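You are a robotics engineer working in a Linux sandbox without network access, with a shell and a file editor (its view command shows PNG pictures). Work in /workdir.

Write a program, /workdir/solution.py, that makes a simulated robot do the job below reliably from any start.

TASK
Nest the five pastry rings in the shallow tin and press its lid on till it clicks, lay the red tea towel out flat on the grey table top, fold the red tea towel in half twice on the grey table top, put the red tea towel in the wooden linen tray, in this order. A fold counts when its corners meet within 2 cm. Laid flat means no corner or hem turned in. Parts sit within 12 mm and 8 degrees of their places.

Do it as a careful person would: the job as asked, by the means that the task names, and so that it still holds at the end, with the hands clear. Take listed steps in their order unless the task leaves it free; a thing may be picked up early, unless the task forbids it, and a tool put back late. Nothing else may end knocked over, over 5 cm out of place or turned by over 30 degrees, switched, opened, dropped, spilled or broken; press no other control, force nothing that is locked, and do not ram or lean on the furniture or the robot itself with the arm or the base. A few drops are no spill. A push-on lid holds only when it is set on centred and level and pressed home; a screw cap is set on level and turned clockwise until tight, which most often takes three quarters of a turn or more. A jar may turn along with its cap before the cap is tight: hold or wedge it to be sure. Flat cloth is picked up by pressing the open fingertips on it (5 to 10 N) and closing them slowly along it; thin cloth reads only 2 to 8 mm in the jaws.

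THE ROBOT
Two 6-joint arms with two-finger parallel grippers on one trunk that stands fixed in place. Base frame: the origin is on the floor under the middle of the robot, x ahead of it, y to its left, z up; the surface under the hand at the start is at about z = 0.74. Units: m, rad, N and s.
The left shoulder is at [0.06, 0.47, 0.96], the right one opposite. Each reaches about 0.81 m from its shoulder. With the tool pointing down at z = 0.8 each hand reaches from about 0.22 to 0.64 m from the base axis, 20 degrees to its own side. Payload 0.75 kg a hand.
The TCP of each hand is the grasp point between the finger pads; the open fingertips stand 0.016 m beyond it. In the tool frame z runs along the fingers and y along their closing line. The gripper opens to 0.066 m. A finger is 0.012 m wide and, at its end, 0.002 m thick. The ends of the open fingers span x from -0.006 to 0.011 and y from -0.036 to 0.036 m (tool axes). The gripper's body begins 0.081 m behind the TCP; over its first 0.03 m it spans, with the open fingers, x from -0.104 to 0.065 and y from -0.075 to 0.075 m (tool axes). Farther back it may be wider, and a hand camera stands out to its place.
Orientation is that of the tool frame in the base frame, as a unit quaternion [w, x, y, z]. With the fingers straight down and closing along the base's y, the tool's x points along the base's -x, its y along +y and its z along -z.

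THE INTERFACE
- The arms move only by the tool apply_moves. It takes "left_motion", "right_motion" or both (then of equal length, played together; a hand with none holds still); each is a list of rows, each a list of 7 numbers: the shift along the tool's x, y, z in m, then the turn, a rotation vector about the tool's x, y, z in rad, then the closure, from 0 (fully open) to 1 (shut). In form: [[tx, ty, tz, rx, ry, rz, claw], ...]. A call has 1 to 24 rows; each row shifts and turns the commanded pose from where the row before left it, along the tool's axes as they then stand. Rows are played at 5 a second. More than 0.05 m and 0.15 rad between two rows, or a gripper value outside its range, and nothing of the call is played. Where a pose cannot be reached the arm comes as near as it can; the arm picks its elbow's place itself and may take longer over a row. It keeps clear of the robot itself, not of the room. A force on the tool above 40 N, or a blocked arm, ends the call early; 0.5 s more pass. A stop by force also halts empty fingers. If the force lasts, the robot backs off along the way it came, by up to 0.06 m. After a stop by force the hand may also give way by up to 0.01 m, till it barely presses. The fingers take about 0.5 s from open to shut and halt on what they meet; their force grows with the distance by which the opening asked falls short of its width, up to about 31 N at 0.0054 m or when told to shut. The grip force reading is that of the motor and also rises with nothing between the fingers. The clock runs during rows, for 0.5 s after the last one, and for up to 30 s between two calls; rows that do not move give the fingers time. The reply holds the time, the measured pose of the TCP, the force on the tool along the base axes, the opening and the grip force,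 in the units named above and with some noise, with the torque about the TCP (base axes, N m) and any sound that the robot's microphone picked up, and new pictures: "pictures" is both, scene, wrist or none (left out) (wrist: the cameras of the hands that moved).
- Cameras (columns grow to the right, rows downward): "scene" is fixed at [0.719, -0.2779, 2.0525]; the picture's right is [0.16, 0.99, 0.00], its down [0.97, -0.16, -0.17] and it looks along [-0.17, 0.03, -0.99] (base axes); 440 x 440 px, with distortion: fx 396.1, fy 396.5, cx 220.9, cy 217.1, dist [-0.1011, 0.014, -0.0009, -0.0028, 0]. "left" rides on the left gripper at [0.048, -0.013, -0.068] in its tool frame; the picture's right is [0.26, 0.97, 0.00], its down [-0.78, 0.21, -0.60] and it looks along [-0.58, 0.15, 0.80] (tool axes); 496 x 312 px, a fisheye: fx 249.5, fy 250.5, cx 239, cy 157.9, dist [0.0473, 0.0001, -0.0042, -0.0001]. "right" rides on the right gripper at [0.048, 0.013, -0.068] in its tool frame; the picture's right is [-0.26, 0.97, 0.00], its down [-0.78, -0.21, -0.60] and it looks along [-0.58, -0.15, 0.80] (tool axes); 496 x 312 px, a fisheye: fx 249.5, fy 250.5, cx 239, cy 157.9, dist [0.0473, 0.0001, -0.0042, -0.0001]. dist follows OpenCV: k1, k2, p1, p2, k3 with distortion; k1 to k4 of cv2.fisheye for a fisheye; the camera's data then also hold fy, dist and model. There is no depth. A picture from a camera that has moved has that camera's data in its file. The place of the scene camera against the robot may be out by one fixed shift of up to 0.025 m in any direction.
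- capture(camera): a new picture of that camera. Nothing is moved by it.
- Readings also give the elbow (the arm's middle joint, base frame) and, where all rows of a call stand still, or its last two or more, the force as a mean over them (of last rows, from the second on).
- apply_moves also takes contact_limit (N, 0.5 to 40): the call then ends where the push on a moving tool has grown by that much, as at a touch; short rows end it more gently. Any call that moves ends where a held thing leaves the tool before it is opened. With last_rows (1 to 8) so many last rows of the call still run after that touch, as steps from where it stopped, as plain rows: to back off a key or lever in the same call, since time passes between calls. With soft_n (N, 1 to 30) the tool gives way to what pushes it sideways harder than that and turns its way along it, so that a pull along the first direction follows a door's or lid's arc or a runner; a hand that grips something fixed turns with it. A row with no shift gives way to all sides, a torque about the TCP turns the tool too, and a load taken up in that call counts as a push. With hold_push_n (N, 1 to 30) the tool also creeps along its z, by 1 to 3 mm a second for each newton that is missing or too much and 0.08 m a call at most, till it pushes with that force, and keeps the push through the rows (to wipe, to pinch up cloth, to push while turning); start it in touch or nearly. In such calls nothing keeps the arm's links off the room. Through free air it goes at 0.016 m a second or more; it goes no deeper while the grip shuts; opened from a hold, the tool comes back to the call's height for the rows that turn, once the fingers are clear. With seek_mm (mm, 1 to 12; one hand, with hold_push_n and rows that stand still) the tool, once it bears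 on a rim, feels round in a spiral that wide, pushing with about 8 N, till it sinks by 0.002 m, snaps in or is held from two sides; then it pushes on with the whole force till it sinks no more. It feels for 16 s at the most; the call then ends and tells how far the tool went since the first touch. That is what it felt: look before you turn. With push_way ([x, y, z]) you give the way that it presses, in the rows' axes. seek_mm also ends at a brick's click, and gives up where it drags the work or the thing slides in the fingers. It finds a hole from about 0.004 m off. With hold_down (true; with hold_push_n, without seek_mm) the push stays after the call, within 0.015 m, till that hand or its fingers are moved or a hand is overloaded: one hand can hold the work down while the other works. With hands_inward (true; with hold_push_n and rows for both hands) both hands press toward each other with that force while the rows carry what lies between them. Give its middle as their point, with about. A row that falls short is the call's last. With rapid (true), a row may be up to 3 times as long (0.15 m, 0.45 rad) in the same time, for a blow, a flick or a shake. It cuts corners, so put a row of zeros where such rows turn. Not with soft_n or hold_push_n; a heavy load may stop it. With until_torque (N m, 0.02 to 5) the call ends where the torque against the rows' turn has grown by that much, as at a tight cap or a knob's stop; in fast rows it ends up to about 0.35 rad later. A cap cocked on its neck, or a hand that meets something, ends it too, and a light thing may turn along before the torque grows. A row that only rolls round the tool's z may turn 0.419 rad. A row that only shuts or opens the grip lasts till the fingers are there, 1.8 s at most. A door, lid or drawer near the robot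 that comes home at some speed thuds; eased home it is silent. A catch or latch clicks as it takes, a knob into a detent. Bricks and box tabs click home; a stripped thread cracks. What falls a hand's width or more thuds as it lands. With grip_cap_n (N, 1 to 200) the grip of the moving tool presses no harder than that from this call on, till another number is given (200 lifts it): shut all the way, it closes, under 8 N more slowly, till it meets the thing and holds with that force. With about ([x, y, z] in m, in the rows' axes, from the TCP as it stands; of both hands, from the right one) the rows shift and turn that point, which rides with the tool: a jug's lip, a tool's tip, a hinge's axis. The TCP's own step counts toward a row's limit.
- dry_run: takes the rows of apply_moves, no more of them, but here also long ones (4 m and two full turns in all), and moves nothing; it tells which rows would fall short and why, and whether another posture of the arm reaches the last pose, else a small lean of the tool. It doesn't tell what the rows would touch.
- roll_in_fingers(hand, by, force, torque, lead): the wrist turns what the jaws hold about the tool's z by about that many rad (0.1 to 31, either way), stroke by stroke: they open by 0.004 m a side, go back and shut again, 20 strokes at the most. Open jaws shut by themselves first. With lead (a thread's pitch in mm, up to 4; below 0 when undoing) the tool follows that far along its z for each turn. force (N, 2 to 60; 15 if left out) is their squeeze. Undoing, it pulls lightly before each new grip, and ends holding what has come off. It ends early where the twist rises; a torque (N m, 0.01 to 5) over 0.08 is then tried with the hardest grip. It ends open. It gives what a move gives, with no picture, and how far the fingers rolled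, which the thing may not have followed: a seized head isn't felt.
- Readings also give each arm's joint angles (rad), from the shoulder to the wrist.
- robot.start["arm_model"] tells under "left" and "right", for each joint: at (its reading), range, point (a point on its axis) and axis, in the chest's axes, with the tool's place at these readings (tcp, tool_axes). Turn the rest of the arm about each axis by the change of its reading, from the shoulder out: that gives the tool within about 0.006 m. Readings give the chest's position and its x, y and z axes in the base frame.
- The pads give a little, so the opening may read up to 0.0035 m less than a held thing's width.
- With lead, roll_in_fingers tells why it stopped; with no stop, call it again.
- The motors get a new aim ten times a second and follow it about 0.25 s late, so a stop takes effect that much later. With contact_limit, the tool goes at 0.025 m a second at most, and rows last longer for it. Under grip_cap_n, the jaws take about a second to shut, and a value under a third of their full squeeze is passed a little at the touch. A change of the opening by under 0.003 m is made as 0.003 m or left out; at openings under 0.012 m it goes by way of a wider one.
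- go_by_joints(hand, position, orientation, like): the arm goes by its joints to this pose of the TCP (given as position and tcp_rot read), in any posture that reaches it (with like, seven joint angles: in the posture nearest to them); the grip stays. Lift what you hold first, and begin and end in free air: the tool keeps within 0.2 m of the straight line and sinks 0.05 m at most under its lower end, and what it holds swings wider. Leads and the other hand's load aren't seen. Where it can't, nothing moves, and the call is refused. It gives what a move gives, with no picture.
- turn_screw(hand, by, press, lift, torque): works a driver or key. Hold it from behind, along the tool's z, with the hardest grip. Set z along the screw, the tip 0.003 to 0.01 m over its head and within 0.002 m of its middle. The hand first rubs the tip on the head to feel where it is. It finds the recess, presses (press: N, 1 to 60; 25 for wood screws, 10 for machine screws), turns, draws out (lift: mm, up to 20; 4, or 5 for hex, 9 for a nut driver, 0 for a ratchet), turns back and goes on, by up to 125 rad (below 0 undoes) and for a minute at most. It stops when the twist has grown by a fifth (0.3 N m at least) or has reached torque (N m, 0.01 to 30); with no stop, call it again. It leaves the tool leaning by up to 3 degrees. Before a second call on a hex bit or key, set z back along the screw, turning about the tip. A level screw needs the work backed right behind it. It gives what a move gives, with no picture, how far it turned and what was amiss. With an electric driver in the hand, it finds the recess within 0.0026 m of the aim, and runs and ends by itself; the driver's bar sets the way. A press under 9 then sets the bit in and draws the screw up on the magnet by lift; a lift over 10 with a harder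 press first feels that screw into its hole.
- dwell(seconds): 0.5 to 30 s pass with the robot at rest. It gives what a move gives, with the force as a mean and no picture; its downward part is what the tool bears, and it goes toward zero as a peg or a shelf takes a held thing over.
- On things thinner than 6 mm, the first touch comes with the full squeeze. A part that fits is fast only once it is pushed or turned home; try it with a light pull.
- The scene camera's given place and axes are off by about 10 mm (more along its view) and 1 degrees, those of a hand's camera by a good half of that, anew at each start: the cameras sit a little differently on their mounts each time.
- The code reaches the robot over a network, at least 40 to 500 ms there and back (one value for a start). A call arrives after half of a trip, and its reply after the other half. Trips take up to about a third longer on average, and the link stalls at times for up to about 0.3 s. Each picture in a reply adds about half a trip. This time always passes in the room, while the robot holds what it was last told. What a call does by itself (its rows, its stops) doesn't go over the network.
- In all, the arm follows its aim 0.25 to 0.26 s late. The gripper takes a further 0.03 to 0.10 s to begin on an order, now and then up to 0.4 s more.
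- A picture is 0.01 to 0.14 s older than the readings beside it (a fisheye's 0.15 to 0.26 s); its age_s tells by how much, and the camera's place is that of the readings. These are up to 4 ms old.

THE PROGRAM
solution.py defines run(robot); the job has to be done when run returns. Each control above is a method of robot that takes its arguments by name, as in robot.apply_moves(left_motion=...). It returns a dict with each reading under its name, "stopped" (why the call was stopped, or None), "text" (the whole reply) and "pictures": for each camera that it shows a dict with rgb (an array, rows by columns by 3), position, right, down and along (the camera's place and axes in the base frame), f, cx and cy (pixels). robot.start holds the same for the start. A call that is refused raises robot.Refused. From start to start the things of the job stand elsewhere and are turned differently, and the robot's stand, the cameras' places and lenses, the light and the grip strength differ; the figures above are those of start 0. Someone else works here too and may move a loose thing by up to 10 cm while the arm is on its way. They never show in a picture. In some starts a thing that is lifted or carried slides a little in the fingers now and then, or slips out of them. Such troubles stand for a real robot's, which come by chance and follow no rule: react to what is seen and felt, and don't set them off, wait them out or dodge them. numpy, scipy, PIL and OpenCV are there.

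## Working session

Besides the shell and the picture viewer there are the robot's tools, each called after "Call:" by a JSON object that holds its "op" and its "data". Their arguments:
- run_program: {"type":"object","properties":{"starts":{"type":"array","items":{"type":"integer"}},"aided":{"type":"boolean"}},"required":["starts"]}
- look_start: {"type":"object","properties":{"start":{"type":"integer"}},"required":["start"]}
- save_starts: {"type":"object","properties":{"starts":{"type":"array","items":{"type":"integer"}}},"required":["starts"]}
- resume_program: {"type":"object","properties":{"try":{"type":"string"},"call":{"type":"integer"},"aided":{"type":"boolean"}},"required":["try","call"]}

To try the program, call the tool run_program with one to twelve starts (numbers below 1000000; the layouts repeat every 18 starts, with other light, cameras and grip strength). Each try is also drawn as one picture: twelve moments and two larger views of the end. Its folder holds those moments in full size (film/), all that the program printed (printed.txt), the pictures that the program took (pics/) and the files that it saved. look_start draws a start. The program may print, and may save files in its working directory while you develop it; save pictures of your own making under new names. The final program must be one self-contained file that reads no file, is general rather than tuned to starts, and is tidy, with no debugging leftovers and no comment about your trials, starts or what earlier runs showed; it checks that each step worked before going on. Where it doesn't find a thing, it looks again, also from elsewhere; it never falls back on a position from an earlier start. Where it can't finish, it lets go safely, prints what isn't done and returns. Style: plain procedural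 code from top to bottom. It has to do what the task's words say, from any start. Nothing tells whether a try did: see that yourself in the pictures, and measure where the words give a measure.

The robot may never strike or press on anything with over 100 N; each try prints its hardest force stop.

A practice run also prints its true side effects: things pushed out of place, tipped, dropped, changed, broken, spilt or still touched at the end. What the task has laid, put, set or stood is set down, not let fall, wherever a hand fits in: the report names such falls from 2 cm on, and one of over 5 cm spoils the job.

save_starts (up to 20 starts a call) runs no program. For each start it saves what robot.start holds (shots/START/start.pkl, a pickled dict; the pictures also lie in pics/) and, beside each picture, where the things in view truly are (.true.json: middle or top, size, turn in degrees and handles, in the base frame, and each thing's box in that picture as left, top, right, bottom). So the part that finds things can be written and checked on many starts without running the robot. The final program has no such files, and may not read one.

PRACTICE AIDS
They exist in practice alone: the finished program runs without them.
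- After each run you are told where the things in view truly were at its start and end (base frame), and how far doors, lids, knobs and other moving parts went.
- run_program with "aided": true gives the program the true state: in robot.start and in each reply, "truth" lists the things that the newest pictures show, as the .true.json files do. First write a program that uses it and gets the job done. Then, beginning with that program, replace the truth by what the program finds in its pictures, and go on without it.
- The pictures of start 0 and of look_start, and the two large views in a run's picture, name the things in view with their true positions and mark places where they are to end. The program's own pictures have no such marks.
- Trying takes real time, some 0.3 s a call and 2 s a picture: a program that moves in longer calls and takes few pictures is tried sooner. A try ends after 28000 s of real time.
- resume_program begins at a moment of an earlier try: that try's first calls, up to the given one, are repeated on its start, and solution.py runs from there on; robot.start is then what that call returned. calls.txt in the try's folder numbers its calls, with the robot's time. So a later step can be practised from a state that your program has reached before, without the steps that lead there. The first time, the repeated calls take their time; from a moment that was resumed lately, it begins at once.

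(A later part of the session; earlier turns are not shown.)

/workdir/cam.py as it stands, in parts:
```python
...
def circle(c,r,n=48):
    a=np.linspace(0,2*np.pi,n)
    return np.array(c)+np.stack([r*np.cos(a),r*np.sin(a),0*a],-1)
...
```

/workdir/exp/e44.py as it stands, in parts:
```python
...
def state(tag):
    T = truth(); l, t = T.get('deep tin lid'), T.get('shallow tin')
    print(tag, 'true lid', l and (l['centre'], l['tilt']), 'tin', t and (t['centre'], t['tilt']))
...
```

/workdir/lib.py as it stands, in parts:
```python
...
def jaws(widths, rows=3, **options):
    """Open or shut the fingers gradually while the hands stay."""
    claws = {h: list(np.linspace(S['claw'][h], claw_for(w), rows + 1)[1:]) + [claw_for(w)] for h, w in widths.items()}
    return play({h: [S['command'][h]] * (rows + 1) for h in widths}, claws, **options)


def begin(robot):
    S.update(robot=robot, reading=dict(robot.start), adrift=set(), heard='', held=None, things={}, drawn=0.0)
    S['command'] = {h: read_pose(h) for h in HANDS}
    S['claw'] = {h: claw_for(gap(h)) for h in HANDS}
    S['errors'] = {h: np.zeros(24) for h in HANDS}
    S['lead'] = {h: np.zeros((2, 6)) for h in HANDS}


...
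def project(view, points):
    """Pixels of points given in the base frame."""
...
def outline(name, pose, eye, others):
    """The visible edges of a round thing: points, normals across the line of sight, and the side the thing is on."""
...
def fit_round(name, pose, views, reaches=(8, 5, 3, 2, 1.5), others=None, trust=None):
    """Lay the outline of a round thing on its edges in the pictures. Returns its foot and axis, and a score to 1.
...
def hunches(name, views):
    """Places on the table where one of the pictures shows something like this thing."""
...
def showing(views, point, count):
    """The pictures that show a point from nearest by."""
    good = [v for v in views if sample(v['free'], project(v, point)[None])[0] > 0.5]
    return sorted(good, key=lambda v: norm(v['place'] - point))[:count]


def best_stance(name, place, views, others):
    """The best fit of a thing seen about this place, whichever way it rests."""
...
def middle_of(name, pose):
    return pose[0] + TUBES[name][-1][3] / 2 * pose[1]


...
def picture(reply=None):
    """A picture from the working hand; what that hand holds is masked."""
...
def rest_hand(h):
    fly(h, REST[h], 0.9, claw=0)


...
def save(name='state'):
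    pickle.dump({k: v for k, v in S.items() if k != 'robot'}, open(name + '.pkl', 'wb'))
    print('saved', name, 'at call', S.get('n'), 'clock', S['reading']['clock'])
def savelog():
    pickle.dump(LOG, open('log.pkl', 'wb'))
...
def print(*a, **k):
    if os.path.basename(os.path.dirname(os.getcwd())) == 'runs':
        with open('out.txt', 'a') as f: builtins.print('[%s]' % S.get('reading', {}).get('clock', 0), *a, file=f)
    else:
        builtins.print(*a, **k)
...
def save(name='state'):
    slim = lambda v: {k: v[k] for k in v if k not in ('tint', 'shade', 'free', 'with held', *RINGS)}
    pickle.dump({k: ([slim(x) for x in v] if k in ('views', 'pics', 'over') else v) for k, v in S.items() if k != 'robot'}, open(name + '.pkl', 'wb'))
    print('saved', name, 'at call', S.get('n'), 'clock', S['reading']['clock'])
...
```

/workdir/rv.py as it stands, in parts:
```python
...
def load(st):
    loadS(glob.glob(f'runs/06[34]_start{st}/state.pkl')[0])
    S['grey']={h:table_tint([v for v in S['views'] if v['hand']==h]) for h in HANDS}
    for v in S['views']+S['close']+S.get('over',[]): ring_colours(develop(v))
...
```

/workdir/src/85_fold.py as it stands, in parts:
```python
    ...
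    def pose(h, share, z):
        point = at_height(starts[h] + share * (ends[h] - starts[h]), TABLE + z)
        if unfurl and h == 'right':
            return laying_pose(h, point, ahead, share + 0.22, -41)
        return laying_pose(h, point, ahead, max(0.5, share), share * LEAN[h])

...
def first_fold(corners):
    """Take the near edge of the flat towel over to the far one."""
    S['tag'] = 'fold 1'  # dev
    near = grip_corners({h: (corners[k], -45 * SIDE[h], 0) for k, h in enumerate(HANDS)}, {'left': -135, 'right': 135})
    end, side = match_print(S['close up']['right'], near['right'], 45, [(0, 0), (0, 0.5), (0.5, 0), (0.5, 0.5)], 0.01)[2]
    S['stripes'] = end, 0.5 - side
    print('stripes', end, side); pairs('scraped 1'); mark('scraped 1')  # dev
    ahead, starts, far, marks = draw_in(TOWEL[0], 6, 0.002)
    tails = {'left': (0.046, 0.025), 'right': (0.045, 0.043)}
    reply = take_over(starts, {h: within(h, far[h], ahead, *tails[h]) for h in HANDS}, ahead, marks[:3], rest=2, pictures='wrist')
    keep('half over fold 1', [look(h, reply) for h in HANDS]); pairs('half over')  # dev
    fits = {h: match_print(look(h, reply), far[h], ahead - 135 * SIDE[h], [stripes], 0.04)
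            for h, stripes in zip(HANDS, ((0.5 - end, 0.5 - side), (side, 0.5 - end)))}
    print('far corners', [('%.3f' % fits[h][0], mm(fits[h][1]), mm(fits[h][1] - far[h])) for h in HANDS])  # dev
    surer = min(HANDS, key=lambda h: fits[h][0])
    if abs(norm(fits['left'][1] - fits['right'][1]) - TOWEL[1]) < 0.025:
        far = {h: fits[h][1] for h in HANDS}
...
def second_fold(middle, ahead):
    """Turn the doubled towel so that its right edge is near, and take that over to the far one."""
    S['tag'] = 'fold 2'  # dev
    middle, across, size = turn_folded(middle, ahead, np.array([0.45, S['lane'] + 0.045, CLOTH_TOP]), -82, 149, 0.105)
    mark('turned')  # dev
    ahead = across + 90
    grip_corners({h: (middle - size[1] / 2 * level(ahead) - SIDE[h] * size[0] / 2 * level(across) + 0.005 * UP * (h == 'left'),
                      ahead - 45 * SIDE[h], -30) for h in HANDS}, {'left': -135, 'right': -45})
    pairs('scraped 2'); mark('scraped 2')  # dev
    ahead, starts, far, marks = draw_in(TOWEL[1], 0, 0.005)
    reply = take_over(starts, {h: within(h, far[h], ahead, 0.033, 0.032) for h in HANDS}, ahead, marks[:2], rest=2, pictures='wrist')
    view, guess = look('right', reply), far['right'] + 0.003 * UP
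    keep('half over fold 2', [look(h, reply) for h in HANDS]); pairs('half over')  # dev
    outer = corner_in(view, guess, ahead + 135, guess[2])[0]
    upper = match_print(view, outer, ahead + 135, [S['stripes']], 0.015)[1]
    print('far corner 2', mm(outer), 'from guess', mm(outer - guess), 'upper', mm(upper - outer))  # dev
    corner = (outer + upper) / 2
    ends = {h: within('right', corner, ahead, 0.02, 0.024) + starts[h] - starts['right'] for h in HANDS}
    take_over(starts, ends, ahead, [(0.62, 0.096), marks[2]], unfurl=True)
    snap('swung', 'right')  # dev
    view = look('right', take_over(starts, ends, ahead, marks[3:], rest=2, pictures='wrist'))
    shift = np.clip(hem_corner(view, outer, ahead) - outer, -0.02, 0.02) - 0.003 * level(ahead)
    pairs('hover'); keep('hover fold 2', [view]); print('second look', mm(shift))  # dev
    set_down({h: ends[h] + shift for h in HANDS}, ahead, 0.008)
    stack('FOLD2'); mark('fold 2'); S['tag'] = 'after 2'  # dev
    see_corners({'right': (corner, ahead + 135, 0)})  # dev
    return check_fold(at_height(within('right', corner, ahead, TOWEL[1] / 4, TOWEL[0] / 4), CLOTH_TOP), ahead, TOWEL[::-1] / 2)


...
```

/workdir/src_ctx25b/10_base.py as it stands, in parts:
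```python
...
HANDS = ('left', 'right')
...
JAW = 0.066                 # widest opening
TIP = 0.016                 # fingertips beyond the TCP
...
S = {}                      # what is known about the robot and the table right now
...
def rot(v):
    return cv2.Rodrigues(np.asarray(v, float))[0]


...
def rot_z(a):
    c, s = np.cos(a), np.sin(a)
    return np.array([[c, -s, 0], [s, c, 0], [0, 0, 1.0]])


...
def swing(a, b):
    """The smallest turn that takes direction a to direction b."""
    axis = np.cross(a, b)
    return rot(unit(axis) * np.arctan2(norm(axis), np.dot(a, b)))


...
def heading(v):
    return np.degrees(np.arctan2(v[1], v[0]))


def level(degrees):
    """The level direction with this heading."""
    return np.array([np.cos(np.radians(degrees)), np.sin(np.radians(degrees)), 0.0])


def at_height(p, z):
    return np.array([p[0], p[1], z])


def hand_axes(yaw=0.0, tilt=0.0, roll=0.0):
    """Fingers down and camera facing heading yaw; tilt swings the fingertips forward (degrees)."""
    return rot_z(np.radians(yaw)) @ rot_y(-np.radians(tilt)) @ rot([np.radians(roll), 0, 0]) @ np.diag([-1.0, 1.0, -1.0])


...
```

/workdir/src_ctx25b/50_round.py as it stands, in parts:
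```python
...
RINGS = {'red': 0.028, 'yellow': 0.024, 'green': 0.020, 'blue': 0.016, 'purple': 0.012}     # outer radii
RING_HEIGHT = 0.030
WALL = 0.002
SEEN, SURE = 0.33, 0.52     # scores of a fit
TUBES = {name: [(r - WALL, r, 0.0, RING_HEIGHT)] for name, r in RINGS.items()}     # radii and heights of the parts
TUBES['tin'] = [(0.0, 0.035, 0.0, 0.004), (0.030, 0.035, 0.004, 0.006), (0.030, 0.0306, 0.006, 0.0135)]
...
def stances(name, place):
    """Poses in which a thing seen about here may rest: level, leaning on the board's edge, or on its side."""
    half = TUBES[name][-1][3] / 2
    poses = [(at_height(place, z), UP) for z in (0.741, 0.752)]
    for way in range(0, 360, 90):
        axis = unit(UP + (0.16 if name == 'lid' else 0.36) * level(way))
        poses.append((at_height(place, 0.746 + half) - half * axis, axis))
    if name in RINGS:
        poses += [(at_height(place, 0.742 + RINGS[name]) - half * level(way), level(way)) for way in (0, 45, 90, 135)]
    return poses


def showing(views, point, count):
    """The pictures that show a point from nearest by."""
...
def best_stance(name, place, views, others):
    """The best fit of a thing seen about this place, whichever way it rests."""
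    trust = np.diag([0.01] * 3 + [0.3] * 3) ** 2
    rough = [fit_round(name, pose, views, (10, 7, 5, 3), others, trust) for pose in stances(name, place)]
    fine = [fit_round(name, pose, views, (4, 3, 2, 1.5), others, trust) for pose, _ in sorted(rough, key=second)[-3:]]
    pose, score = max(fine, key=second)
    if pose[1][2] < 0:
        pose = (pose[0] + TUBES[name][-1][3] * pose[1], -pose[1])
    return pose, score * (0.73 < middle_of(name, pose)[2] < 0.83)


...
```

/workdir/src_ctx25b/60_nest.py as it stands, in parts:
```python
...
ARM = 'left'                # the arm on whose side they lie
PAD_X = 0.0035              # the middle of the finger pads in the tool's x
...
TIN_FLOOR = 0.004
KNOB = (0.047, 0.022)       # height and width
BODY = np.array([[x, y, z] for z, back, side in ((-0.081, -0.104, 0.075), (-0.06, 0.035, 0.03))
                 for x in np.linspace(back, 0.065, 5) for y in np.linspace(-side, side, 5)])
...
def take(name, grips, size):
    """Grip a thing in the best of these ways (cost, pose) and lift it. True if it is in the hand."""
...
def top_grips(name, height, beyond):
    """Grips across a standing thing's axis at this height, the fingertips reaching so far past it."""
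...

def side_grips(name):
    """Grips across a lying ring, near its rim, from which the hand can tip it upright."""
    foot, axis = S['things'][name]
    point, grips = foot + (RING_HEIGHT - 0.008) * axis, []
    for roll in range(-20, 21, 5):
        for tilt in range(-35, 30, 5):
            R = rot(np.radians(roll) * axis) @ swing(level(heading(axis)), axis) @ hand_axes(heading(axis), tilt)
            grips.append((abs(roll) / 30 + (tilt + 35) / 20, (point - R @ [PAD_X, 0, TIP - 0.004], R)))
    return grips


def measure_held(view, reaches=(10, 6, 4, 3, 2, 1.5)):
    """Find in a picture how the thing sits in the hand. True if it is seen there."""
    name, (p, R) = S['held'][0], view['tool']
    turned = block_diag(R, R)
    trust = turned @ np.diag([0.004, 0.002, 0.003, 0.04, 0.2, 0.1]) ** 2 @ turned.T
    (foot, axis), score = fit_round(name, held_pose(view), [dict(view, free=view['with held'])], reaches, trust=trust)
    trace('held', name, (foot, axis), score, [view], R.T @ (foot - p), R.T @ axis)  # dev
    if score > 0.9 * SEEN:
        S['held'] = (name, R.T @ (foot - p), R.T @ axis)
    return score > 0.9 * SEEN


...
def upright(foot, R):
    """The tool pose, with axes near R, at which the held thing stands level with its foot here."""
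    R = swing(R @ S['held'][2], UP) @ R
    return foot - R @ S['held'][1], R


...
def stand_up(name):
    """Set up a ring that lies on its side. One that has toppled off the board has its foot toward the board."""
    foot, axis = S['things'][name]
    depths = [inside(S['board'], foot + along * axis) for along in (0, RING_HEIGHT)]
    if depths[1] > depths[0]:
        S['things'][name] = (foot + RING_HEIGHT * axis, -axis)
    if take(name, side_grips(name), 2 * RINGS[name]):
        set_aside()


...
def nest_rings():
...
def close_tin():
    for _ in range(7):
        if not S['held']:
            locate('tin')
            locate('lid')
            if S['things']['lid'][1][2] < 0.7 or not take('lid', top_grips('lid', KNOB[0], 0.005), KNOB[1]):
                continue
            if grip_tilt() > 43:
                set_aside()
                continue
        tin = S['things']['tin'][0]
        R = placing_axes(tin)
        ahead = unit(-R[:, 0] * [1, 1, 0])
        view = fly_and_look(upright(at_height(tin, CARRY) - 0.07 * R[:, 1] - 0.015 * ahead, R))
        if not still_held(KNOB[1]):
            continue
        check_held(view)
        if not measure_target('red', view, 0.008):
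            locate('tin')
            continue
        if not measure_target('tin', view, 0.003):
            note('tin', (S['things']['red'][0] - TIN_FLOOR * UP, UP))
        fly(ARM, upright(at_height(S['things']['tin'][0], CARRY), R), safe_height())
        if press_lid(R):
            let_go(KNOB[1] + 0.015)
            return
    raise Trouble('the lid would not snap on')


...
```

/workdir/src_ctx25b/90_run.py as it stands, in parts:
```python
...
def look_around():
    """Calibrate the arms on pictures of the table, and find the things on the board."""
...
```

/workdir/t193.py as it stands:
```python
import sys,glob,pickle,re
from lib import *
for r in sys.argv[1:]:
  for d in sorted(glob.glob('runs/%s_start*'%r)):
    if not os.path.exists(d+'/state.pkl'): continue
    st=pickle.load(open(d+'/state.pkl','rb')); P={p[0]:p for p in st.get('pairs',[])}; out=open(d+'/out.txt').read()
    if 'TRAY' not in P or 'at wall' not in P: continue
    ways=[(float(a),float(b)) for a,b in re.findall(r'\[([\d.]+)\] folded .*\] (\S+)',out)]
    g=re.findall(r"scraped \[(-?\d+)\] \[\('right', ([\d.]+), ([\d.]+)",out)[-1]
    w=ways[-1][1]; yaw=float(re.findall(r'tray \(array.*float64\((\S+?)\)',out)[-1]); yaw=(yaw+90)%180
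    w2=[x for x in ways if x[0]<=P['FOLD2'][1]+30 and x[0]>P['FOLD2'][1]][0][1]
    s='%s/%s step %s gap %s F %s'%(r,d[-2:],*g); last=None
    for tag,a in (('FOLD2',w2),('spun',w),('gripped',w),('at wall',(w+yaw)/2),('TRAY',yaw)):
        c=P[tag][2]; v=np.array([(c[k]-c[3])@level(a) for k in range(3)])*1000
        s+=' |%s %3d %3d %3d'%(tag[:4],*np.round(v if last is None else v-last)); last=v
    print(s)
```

View /workdir/v/a.png

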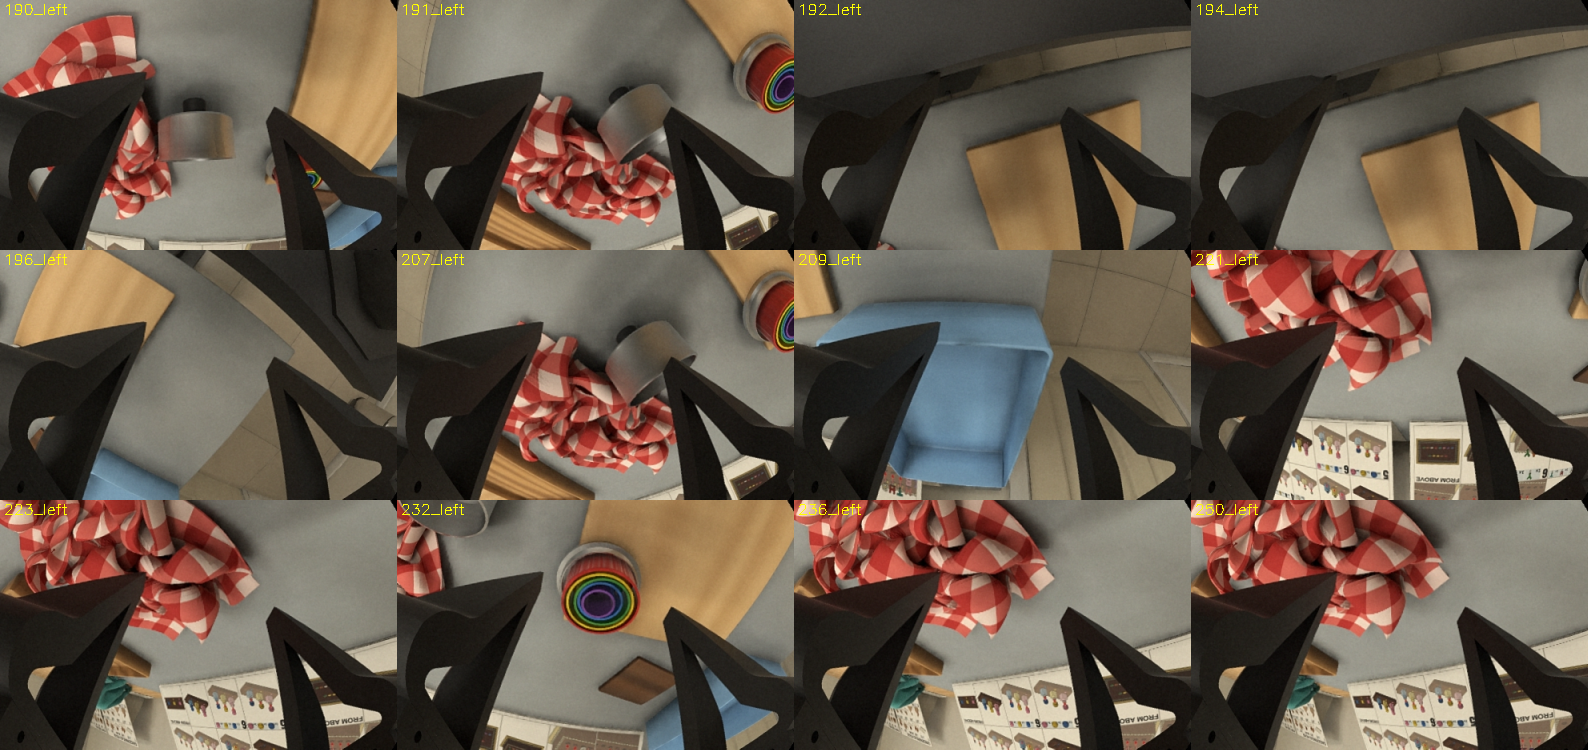

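```bash
cd /workdir; cp -r src src_ctx26a; grep -n "start\b" src/*.py | grep -i "robot.start\|\['pictures'\]"; grep -n "^import\|^from" src/10_base.py; grep -n "def survey" -A25 src/40_calib.py; grep -n "def look" -A14 src/30_camera.py
python3 - <<'E'
import re
p='src/50_round.py'; s=open(p).read()
s=s.replace("""for way in (0, 45, 90, 135)]
    return poses""","""for way in (0, 45, 90, 135)]
    elif name == 'lid':
        poses += [(at_height(place, 0.774) - along * level(way), level(way))
                  for way in range(0, 360, 30) for along in (half, KNOB[0])]
    return poses""")
s=s.replace("    if pose[1][2] < 0:\n","    if pose[1][2] < 0 and name != 'lid':\n")
s=s.replace("WALL = 0.002\n","WALL = 0.002\nKNOB = (0.047, 0.022)       # height and width of the lid's knob\n")
open(p,'w').write(s)
p='src/60_nest.py'; s=open(p).read()
s=s.replace("KNOB = (0.047, 0.022)       # height and width\n","")
old=s[s.index("def side_grips"):s.index("def measure_held")]
new='''def side_grips(name, height, slant, flips):
    """Grips across a lying thing, so far from its foot, from which the hand can tip it upright.
    The fingers slant toward the foot by so many degrees at the most; flips are rolls of the wrist."""
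    foot, axis = S['things'][name]
    point, grips = foot + height * axis, []
    for roll in range(-20, 21, 5):
        for tilt in range(-slant, 30, 5):
            R = rot(np.radians(roll) * axis) @ swing(level(heading(axis)), axis) @ hand_axes(heading(axis), tilt)
            grips += [(abs(roll) / 30 + (tilt + slant) / 20, (point - axes @ [PAD_X, 0, TIP - 0.004], axes))
                      for axes in (R @ rot_z(flip) for flip in flips)]
    return grips


'''
s=s.replace(old,new)
s=s.replace("take(name, side_grips(name), 2 * RINGS[name])","take(name, side_grips(name, RING_HEIGHT - 0.008, 35, [0]), 2 * RINGS[name])")
s=s.replace("""            if S['things']['lid'][1][2] < 0.7 or not take('lid', top_grips('lid', KNOB[0], 0.005), KNOB[1]):
                continue
""","""            standing = S['things']['lid'][1][2] > 0.7
            grips = top_grips('lid', KNOB[0], 0.005) if standing else side_grips('lid', KNOB[0], 55, [0, np.pi])
            if not take('lid', grips, KNOB[1]):
                continue
""")
open(p,'w').write(s)
p='src/85_fold.py'; s=open(p).read()
s=s.replace("'right': (0.045, 0.043)","'right': (0.044, 0.046)").replace("ahead, 0.02, 0.024)","ahead, 0.0185, 0.024)")
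open(p,'w').write(s)
E
cat > exp/e80.py <<'E'
def cache_calibration():
    pass
def run(robot):
    S['limit'] = robot.start['clock'] + 330; S['variant'] = 0; S['pics'] = []
    begin(robot)
    try:
        jaws({ARM: JAW}, rows=1)
        look_around()
        save('looked')
        nest_rings()
        close_tin()
        print('DONE')
    except Exception:
        print('Error', traceback.format_exc()[-700:])
    save(); savelog()
    for h in HANDS:
        S['limit'] = 1e9
        rest_hand(h)
E
./build.sh exp/e80.py; diff -r src src_ctx26a | head -70
```

```text
src/20_motion.py:182:    S.update(robot=robot, reading=dict(robot.start), adrift=set(), heard='', held=None, things={}, drawn=0.0)
2:import cv2
3:import numpy as np
4:from scipy import ndimage, sparse
5:from scipy.linalg import block_diag
6:from scipy.optimize import minimize
7:from scipy.sparse.csgraph import connected_components
8:from scipy.spatial import cKDTree
9:from scipy.spatial.transform import Rotation
131:def survey():
132-    """Look at the table from many poses with both hands, and calibrate on these pictures."""
133-    views = []
134-    for lift in (0.0, 0.03):
135-        for k in range(len(SURVEY['left'])):
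136-            poses = {h: [(np.array(SURVEY[h][k][:3]) + lift * UP, hand_axes(*SURVEY[h][k][3:]))] for h in HANDS}
137-            reply = travel(poses, claws={h: 0.0 for h in HANDS}, rest=2, pictures='wrist')
138-            views += [raw_view(h, reply) for h in HANDS]
139-        if calibrate(views):
140-            return views
141-    raise Trouble('the hand cameras could not be calibrated')
106:def look(h, reply=None):
107-    return develop(place_view(raw_view(h, reply or {})))
diff -r src/50_round.py src_ctx26a/50_round.py
8d7
< KNOB = (0.047, 0.022)       # height and width of the lid's knob
174,176d172
<     elif name == 'lid':
<         poses += [(at_height(place, 0.774) - along * level(way), level(way))
<                   for way in range(0, 360, 30) for along in (half, KNOB[0])]
192c188
<     if pose[1][2] < 0 and name != 'lid':
---
>     if pose[1][2] < 0:
diff -r src/60_nest.py src_ctx26a/60_nest.py
9a10
> KNOB = (0.047, 0.022)       # height and width
194,196c195,196
< def side_grips(name, height, slant, flips):
<     """Grips across a lying thing, so far from its foot, from which the hand can tip it upright.
<     The fingers slant toward the foot by so many degrees at the most; flips are rolls of the wrist."""
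---
> def side_grips(name):
>     """Grips across a lying ring, near its rim, from which the hand can tip it upright."""
198c198
<     point, grips = foot + height * axis, []
---
>     point, grips = foot + (RING_HEIGHT - 0.008) * axis, []
200c200
<         for tilt in range(-slant, 30, 5):
---
>         for tilt in range(-35, 30, 5):
202,203c202
<             grips += [(abs(roll) / 30 + (tilt + slant) / 20, (point - axes @ [PAD_X, 0, TIP - 0.004], axes))
<                       for axes in (R @ rot_z(flip) for flip in flips)]
---
>             grips.append((abs(roll) / 30 + (tilt + 35) / 20, (point - R @ [PAD_X, 0, TIP - 0.004], R)))
277c276
<     if take(name, side_grips(name, RING_HEIGHT - 0.008, 35, [0]), 2 * RINGS[name]):
---
>     if take(name, side_grips(name), 2 * RINGS[name]):
420,422c419
<             standing = S['things']['lid'][1][2] > 0.7
<             grips = top_grips('lid', KNOB[0], 0.005) if standing else side_grips('lid', KNOB[0], 55, [0, np.pi])
<             if not take('lid', grips, KNOB[1]):
---
>             if S['things']['lid'][1][2] < 0.7 or not take('lid', top_grips('lid', KNOB[0], 0.005), KNOB[1]):
diff -r src/85_fold.py src_ctx26a/85_fold.py
83c83
<     tails = {'left': (0.046, 0.025), 'right': (0.044, 0.046)}
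---
>     tails = {'left': (0.046, 0.025), 'right': (0.045, 0.043)}
168c168
<     ends = {h: within('right', corner, ahead, 0.0185, 0.024) + starts[h] - starts['right'] for h in HANDS}
---
>     ends = {h: within('right', corner, ahead, 0.02, 0.024) + starts[h] - starts['right'] for h in HANDS}
```

Call:
{"op": "resume_program", "data": {"try": "136_start87", "call": 174, "aided": false}}

```text
start 87: the program ran to its end; ended at 669 s after 37 calls; force stops 0; side effects: none; picture: runs/137_start87/film.png
truly, at the start (base frame, m): shallow tin middle [0.456, 0.101, 0.759], turned 179.0 degrees; purple pastry ring middle [0.363, 0.207, 0.767], turned -46.0 degrees; blue pastry ring middle [0.27, 0.276, 0.767], turned -2.0 degrees; green pastry ring middle [0.26, 0.215, 0.767], turned 21.0 degrees; yellow pastry ring middle [0.406, 0.296, 0.763], turned -48.0 degrees; red pastry ring middle [0.496, 0.221, 0.767], turned -50.0 degrees; deep tin lid middle [0.637, 0.16, 0.772], turned -2.0 degrees; red tea towel middle [0.437, -0.121, 0.757], its own corners [[0.315, -0.047, 0.77], [0.35, -0.241, 0.741], [0.578, -0.209, 0.755], [0.561, -0.054, 0.741]], 25% lying open; grey table top top [0.598, -0.123, 0.74], turned -90.0 degrees; linen tray top [0.446, -0.436, 0.746], turned -113.0 degrees; wooden linen tray middle [0.446, -0.436, 0.757], turned -113.0 degrees
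truly, at the end (base frame, m): shallow tin middle [0.462, 0.115, 0.759], turned 177.0 degrees; purple pastry ring middle [0.462, 0.115, 0.771], turned -46.0 degrees; blue pastry ring middle [0.46, 0.116, 0.771], turned -1.0 degrees; green pastry ring middle [0.461, 0.117, 0.771], turned 38.0 degrees; yellow pastry ring middle [0.462, 0.116, 0.771], turned -65.0 degrees; red pastry ring middle [0.462, 0.117, 0.771], turned -51.0 degrees; deep tin lid middle [0.397, -0.002, 0.767], turned -93.0 degrees; red tea towel middle [0.437, -0.121, 0.757], its own corners [[0.301, -0.046, 0.751], [0.35, -0.241, 0.741], [0.578, -0.209, 0.755], [0.561, -0.054, 0.741]], 26% lying open; grey table top top [0.598, -0.123, 0.74], turned -90.0 degrees; linen tray top [0.446, -0.436, 0.746], turned -113.0 degrees; pastry board middle [0.378, 0.187, 0.746], turned -90.0 degrees; wooden linen tray middle [0.446, -0.436, 0.757], turned -113.0 degrees; wooden coaster middle [0.607, 0.219, 0.744], turned -108.0 degrees; blue washing tub middle [0.633, 0.384, 0.772], turned -91.0 degrees
```

```bash
cd /workdir; cat runs/137_start87/out.txt | cut -c1-200
```

```text
[586.6] level [0.     0.0157 0.    ]
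[586.6] found red score 0.00 foot [461.7 112.8 752. ] tilt 2.1 
[586.6] found yellow score 0.00 foot [466.9 111.5 753.6] tilt 10.4 
[586.6] found green score 0.00 foot [463.1 110.2 752.6] tilt 6.6 
[586.6] found blue score 0.00 foot [457.  113.8 751.1] tilt 10.4 
[586.6] found purple score 0.00 foot [456.6 112.2 750.9] tilt 8.1 
[586.6] found tin score 0.00 foot [328.1 -88.6 750.9] tilt 0.7 
[586.6] found lid score 0.00 foot [496.2 -73.3 726. ] tilt 15.8 
[586.6] saved looked at call 21 clock 586.6
[615.9] confirm tin score 0.33 foot [327.4 -85.7 739. ] tilt 5.3 
[653.4] confirm tin score 0.30 foot [583.8 204.2 759.4] tilt 38.7 
[661.5] confirm tin score 0.27 foot [612.1 197.4 742.5] tilt 17.5 
[661.5] Error run
    nest_rings()
    ~~~~~~~~~~^^
  File "solution.py", line 1281, in nest_rings
    locate('tin')
    ~~~~~~^^^^^^^
  File "solution.py", line 1031, in locate
    if confirm(name, pose):
       ~~~~~~~^^^^^^^^^^^^
  File "solution.py", line 1004, in confirm
    views = [close_look(place, heading(place - shoulder(ARM)) + turn) for turn in (40, -10)]
             ~~~~~~~~~~^^^^^^^^^^^^^^^^^^^^^^^^^^^^^^^^^^^^^^^^^^^^^^
  File "solution.py", line 998, in close_look
    return fly_and_look(handiest(ARM, choices))
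                        ~~~~~~~~^^^^^^^^^^^^^^
  File "solution.py", line 334, in handiest
    raise Trouble('a place is out of reach')
<run_path>.Trouble: a place is out of reach

[661.5] saved state at call 35 clock 661.5
```

```bash
cd /workdir; cat build.sh; sed -n 60,108p src/30_camera.py; cat > t198.py <<'E'
import pickle, time, sys
import numpy as np
from lib import *
import lib
S.update(pickle.load(open('runs/137_start87/state.pkl','rb')))
log=pickle.load(open('runs/137_start87/log.pkl','rb'))
views=[]
for l in log:
    if l['r'].get('pictures') and 'left' in l['r']['pictures']:
        S['reading']={**S['reading'],**l['r']}
        views.append(picture(l['r'])); views[-1]['n']=l['n']
print([v['n'] for v in views])
pickle.dump(views,open('/tmp/v87.pkl','wb'))
V=[v for v in views if v['n']<=21]
t=time.time()
for p in hunches('lid',V):
    near=showing(V,p,4)
    pose,score=best_stance('lid',p,near,{})
    print(p.round(3),len(near),'->',middle_of('lid',pose).round(3),pose[1].round(2),round(score,2),round(time.time()-t,1))
E
python3 t198.py
```

```text
#!/bin/bash
# build.sh [exp main]  -> solution.py
cd /workdir
if [ -n "$1" ]; then cat src/*.py exp/dev.py "$@" > solution.py; else cat src/*.py | grep -v '# dev$' > solution.py; fi
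cat $(ls src/[0-8]*.py) exp/dev.py > lib.py
python3 -m py_compile solution.py
    return np.log(rgb[..., [0, 2]] / rgb[..., 1:2])


def table_tint(views):
    """The tint of the grey table top: the commonest one near neutral."""
    tints = np.concatenate([tint(v['rgb'])[::4, ::4][v['rgb'][::4, ::4, 1] > 60] for v in views])
    middle = np.array([0.05, -0.05])
    for radius in (0.2, 0.15, 0.1, 0.07, 0.05, 0.05, 0.04, 0.04):
        middle = np.median(tints[norm(tints - middle) < radius], axis=0)
    return middle.astype(np.float32)


def disc(radius):
    return cv2.getStructuringElement(cv2.MORPH_ELLIPSE, (2 * radius + 1,) * 2)


def plane(low, high, z, step):
    """A grid of points on a level plane; rows run along x."""
    x, y = np.meshgrid(np.arange(low[0], high[0], step), np.arange(low[1], high[1], step), indexing='ij')
    return np.stack([x, y, np.full_like(x, z)], -1)


def finger_points(width, side, sections=FINGER):
    """Points on one finger, in the tool's axes, with the jaws this wide open."""
    return np.array([[x, side * (width / 2 + y), z] for z, back, front, thick in sections
                     for x in np.linspace(back, front, 3) for y in np.linspace(0, thick, 3)])


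def cover(view, points, free):
    """Mark the pixels behind a convex body as not free."""
    cv2.fillConvexPoly(free, cv2.convexHull(np.round(project(view, points)).astype(np.int32)), 0)


def develop(view):
    """Add to a placed picture its tints, its shades and the pixels that the fingers leave free."""
    free = np.ones(view['rgb'].shape[:2], np.float32)
    for side in (-1, 1):
        cover(view, view['tool'][0] + finger_points(view['gap'], side) @ view['tool'][1].T, free)
    rows, columns = np.indices(free.shape)
    free[np.hypot(columns - view['cx'], rows - view['cy']) > 1.1 * view['f']] = 0
    view['free'] = cv2.erode(free, disc(2), borderValue=0)
    view['tint'] = tint(view['rgb']) - S['grey'][view['hand']]
    view['shade'] = np.log(cv2.GaussianBlur(view['rgb'].astype(np.float32), (0, 0), 0.8) + 25)
    return view


def look(h, reply=None):
    return develop(place_view(raw_view(h, reply or {})))
[2, 3, 4, 5, 6, 7, 8, 9, 10, 11, 12, 14, 15, 16, 17, 18, 19, 20, 21, 22, 23, 24, 25, 26, 27, 28, 29, 30, 31, 32, 33, 34, 35]
[0.347 0.034 0.792] 4 -> [0.371 0.022 0.776] [-0.86  0.41 -0.3 ] 0.33 3.8
[ 0.354 -0.023  0.792] 4 -> [ 0.353 -0.045  0.775] [ 0.07  0.99 -0.1 ] 0.51 5.7
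[0.456 0.118 0.792] 4 -> [0.46  0.113 0.764] [-0.07  0.25  0.97] 0.64 7.9
[ 0.341 -0.007  0.792] 4 -> [ 0.355 -0.031  0.776] [-0.53  0.82 -0.2 ] 0.44 10.4
[0.218 0.098 0.792] 4 -> [0.194 0.097 0.774] [ 1.   -0.01 -0.1 ] 0.42 12.9
[0.45  0.107 0.792] 4 -> [0.458 0.109 0.763] [-0.3  -0.11  0.95] 0.63 15.4
[ 0.354 -0.011  0.792] 4 -> [ 0.357 -0.042  0.769] [ 0.05  0.97 -0.24] 0.47 17.6
```

```bash
cd /workdir; cat > t199.py <<'E'
import pickle, time, sys
import numpy as np, cv2
from lib import *
S.update(pickle.load(open('runs/137_start87/state.pkl','rb')))
views=pickle.load(open('/tmp/v87.pkl','rb'))
V=[v for v in views if v['n']<=21]
m=np.array([0.397,-0.002,0.770])
near=showing(V,m,6)
res=[]
for way in range(0,360,20):
    a=level(way)
    pose,score=fit_round('lid',(m-0.026*a,a),near[:4],(10,7,5,3,2,1.5),{},np.diag([0.01]*3+[0.3]*3)**2)
    res.append((score,pose)); print(way,middle_of('lid',pose).round(3),pose[1].round(2),round(score,2))
score,pose=max(res,key=lambda r:r[0])
T=[]
for v in near:
    im=v['rgb'][:,:,::-1].copy(); im=cv2.resize(im,None,fx=3,fy=3,interpolation=cv2.INTER_CUBIC)
    pts=outline('lid',pose,v['place'],{})[0]
    for u in project(v,pts): cv2.circle(im,(int(u[0]*3+1),int(u[1]*3+1)),1,(0,255,0),-1)
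    c=(project(v,m)*3).astype(int); im=cv2.copyMakeBorder(im,200,200,200,200,0)
    T.append(im[c[1]:c[1]+400,c[0]:c[0]+400])
cv2.imwrite('v/a.png',np.vstack([np.hstack(T[:3]),np.hstack(T[3:6])]))
E
python3 t199.py
```

```text
0 [ 0.399 -0.004  0.775] [ 0.99 -0.05  0.14] 0.37
20 [ 0.403 -0.005  0.766] [0.91 0.37 0.18] 0.35
40 [ 0.403 -0.001  0.771] [0.71 0.7  0.07] 0.37
60 [ 0.404 -0.002  0.767] [0.49 0.86 0.1 ] 0.36
80 [ 0.4   -0.     0.769] [-0.    0.98  0.18] 0.36
100 [0.397 0.    0.768] [-0.35  0.93  0.03] 0.37
120 [0.396 0.    0.769] [-0.52  0.84  0.13] 0.38
140 [ 0.395 -0.001  0.774] [-0.8   0.6   0.02] 0.35
160 [ 0.4   -0.005  0.768] [-0.94  0.32 -0.12] 0.34
180 [ 0.399 -0.005  0.771] [-0.99  0.03 -0.11] 0.36
200 [ 0.396 -0.004  0.775] [-0.94 -0.32 -0.1 ] 0.35
220 [ 0.394 -0.004  0.78 ] [-0.83 -0.56 -0.06] 0.39
240 [ 0.398 -0.006  0.778] [-0.53 -0.85 -0.08] 0.37
260 [ 0.397 -0.009  0.771] [-0.21 -0.97  0.12] 0.35
280 [ 0.399 -0.005  0.771] [ 0.08 -0.99  0.09] 0.32
300 [ 0.403 -0.008  0.773] [ 0.48 -0.86  0.17] 0.37
320 [ 0.405 -0.009  0.772] [ 0.72 -0.69  0.09] 0.39
340 [ 0.399 -0.004  0.773] [ 0.98 -0.13  0.13] 0.38
```

View /workdir/v/a.png

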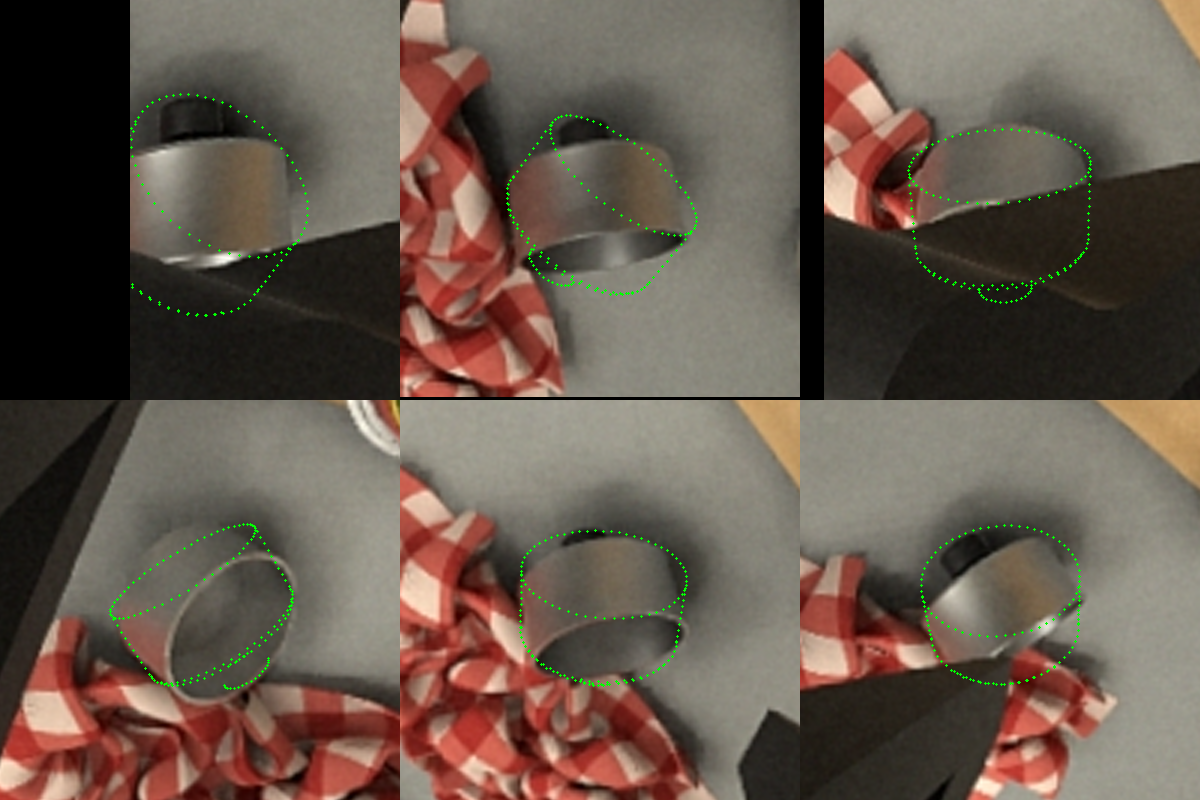

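```bash
cd /workdir; cp src_ctx26a/50_round.py src_ctx26a/60_nest.py src/; python3 t193.py 135 2>&1 | tail -16; python3 t193.py 134 2>&1 | tail -14; ls -d runs/1[0-3]*_start* | sed 's/_start.*//' | uniq -c | tr '\n' ' '; grep -l "confirm lid" runs/*/out.txt | tail -14
```

```text
135/38 step 3 gap 0.0035 F 32.6 |FOLD   5   4   5 |spun  -1  -1   0 |grip   0   0  -3 |at w   0  -6  -4 |TRAY  -6  -4  -4
135/41 step 3 gap 0.0035 F 33.1 |FOLD  -1  -3  -3 |spun   1   0  -2 |grip   0   0  -3 |at w   1   0  -1 |TRAY  -4   0  -1
135/43 step 3 gap 0.011 F 27.0 |FOLD   8  19  11 |spun   1   0  -1 |grip  -1   0  -3 |at w   3   0  -3 |TRAY -10 -11 -12
135/44 step 3 gap 0.0129 F 33.0 |FOLD   4   3  10 |spun   0   0   3 |grip   0   0   0 |at w   0  -2  -5 |TRAY  -2   0   1
135/46 step 3 gap 0.0041 F 33.1 |FOLD   5   5   9 |spun   0  -1  -1 |grip   3   2   1 |at w   1   0   0 |TRAY  -5  -1   2
135/47 step 3 gap 0.0035 F 32.8 |FOLD   2   2   3 |spun   0   0  -3 |grip   1   2   0 |at w   1   1   0 |TRAY  -6  -6 -13
135/51 step 3 gap 0.0113 F 30.9 |FOLD   3  -8  -3 |spun  -2   0   0 |grip   0   1   0 |at w   0   0  -1 |TRAY  -3  -2  -3
135/52 step 3 gap 0.006 F 28.4 |FOLD   4   8   8 |spun   1   2   3 |grip   1   0   1 |at w  -1  -1  -1 |TRAY  -2  -3   1
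135/53 step 3 gap 0.0032 F 28.3 |FOLD   3   6   4 |spun   0   1  -1 |grip   0  -1  -5 |at w   0  -1  -3 |TRAY  -8 -10 -16
135/62 step 3 gap 0.0096 F 20.7 |FOLD   0   7   6 |spun   0   0  -1 |grip   1   1   1 |at w   0  -1  -4 |TRAY  -1  -8 -12
135/64 step 3 gap 0.0137 F 28.9 |FOLD -19  -4 -14 |spun  -1   0   0 |grip  -2  -3  -1 |at w  -2  -2  -7 |TRAY   5   8  -3
134/36 step 3 gap 0.011 F 30.1 |FOLD   3   8   7 |spun   0   0   0 |grip   1   1   0 |at w   0  -2  -5 |TRAY  -4  -3  -2
134/41 step 3 gap 0.0032 F 33.3 |FOLD  -3   9   2 |spun   0  -1  -3 |grip   1   2   0 |at w   2   4  -1 |TRAY -13 -17 -17
134/43 step 3 gap 0.0072 F 15.9 |FOLD   3  27  13 |spun   0   2  -1 |grip   0  -1   0 |at w   1   2   2 |TRAY  -4 -11 -10
134/44 step 3 gap 0.0035 F 32.6 |FOLD   0   1  -2 |spun   1   1  -1 |grip   1   0  -2 |at w   3   5   3 |TRAY  -4  -7  -7
134/45 step 3 gap 0.0129 F 30.7 |FOLD   3  31  13 |spun   0  -1   0 |grip   3   3   1 |at w   0  -4  -7 |TRAY  -9 -11 -14
134/46 step 3 gap 0.0105 F 25.2 |FOLD   3   9   8 |spun   0   0   0 |grip   2   3   1 |at w  -1  -4 -11 |TRAY  -9 -10 -15
134/47 step 3 gap 0.0105 F 26.4 |FOLD   3  17   9 |spun   0   0   0 |grip   0   0   0 |at w   2   7   2 |TRAY  -7 -13 -102
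134/48 step 3 gap 0.0125 F 20.2 |FOLD   5   5   4 |spun   1  -1   2 |grip   1   0  -1 |at w   0   0  -3 |TRAY  -6  -4  -9
134/51 step 3 gap 0.0122 F 29.4 |FOLD   2  -1  -7 |spun  -1  -1  -1 |grip   2   2  -2 |at w  -1  -6  -4 |TRAY -13 -18 -19
134/62 step 3 gap 0.0128 F 20.1 |FOLD   0   8  10 |spun   1   1  -2 |grip   0   0  -1 |at w   0   0  -5 |TRAY  -8  -8 -16
134/63 step 3 gap 0.0111 F 32.8 |FOLD   3  10   8 |spun   0  -1  -2 |grip   1   1   0 |at w   0  -2  -2 |TRAY  -5  -6  -5
134/64 step 3 gap 0.0088 F 29.2 |FOLD   3   9  13 |spun   0   1  -3 |grip   3   2   0 |at w  -1  -1  -8 |TRAY  -8  -9 -10
      1 runs/100       1 runs/101       8 runs/102       1 runs/103       1 runs/104       1 runs/105       1 runs/106       1 runs/107       1 runs/108       1 runs/109       1 runs/110       1 runs/111       1 runs/112       1 runs/113       1 runs/114       1 runs/115      12 runs/116      10 runs/117      10 runs/118       1 runs/119      12 runs/120      12 runs/121       1 runs/122       1 runs/123      12 runs/124      12 runs/125      12 runs/126      12 runs/127      12 runs/128      12 runs/129      12 runs/130      12 runs/131      12 runs/132      12 runs/133      12 runs/134      12 runs/135      12 runs/136       1 runs/137 runs/068_start51/out.txt
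runs/068_start53/out.txt
runs/127_start61/out.txt
runs/127_start62/out.txt
runs/127_start63/out.txt
runs/127_start64/out.txt
runs/127_start65/out.txt
runs/127_start66/out.txt
runs/127_start67/out.txt
runs/127_start68/out.txt
runs/127_start69/out.txt
runs/127_start70/out.txt
runs/127_start71/out.txt
runs/127_start72/out.txt
```

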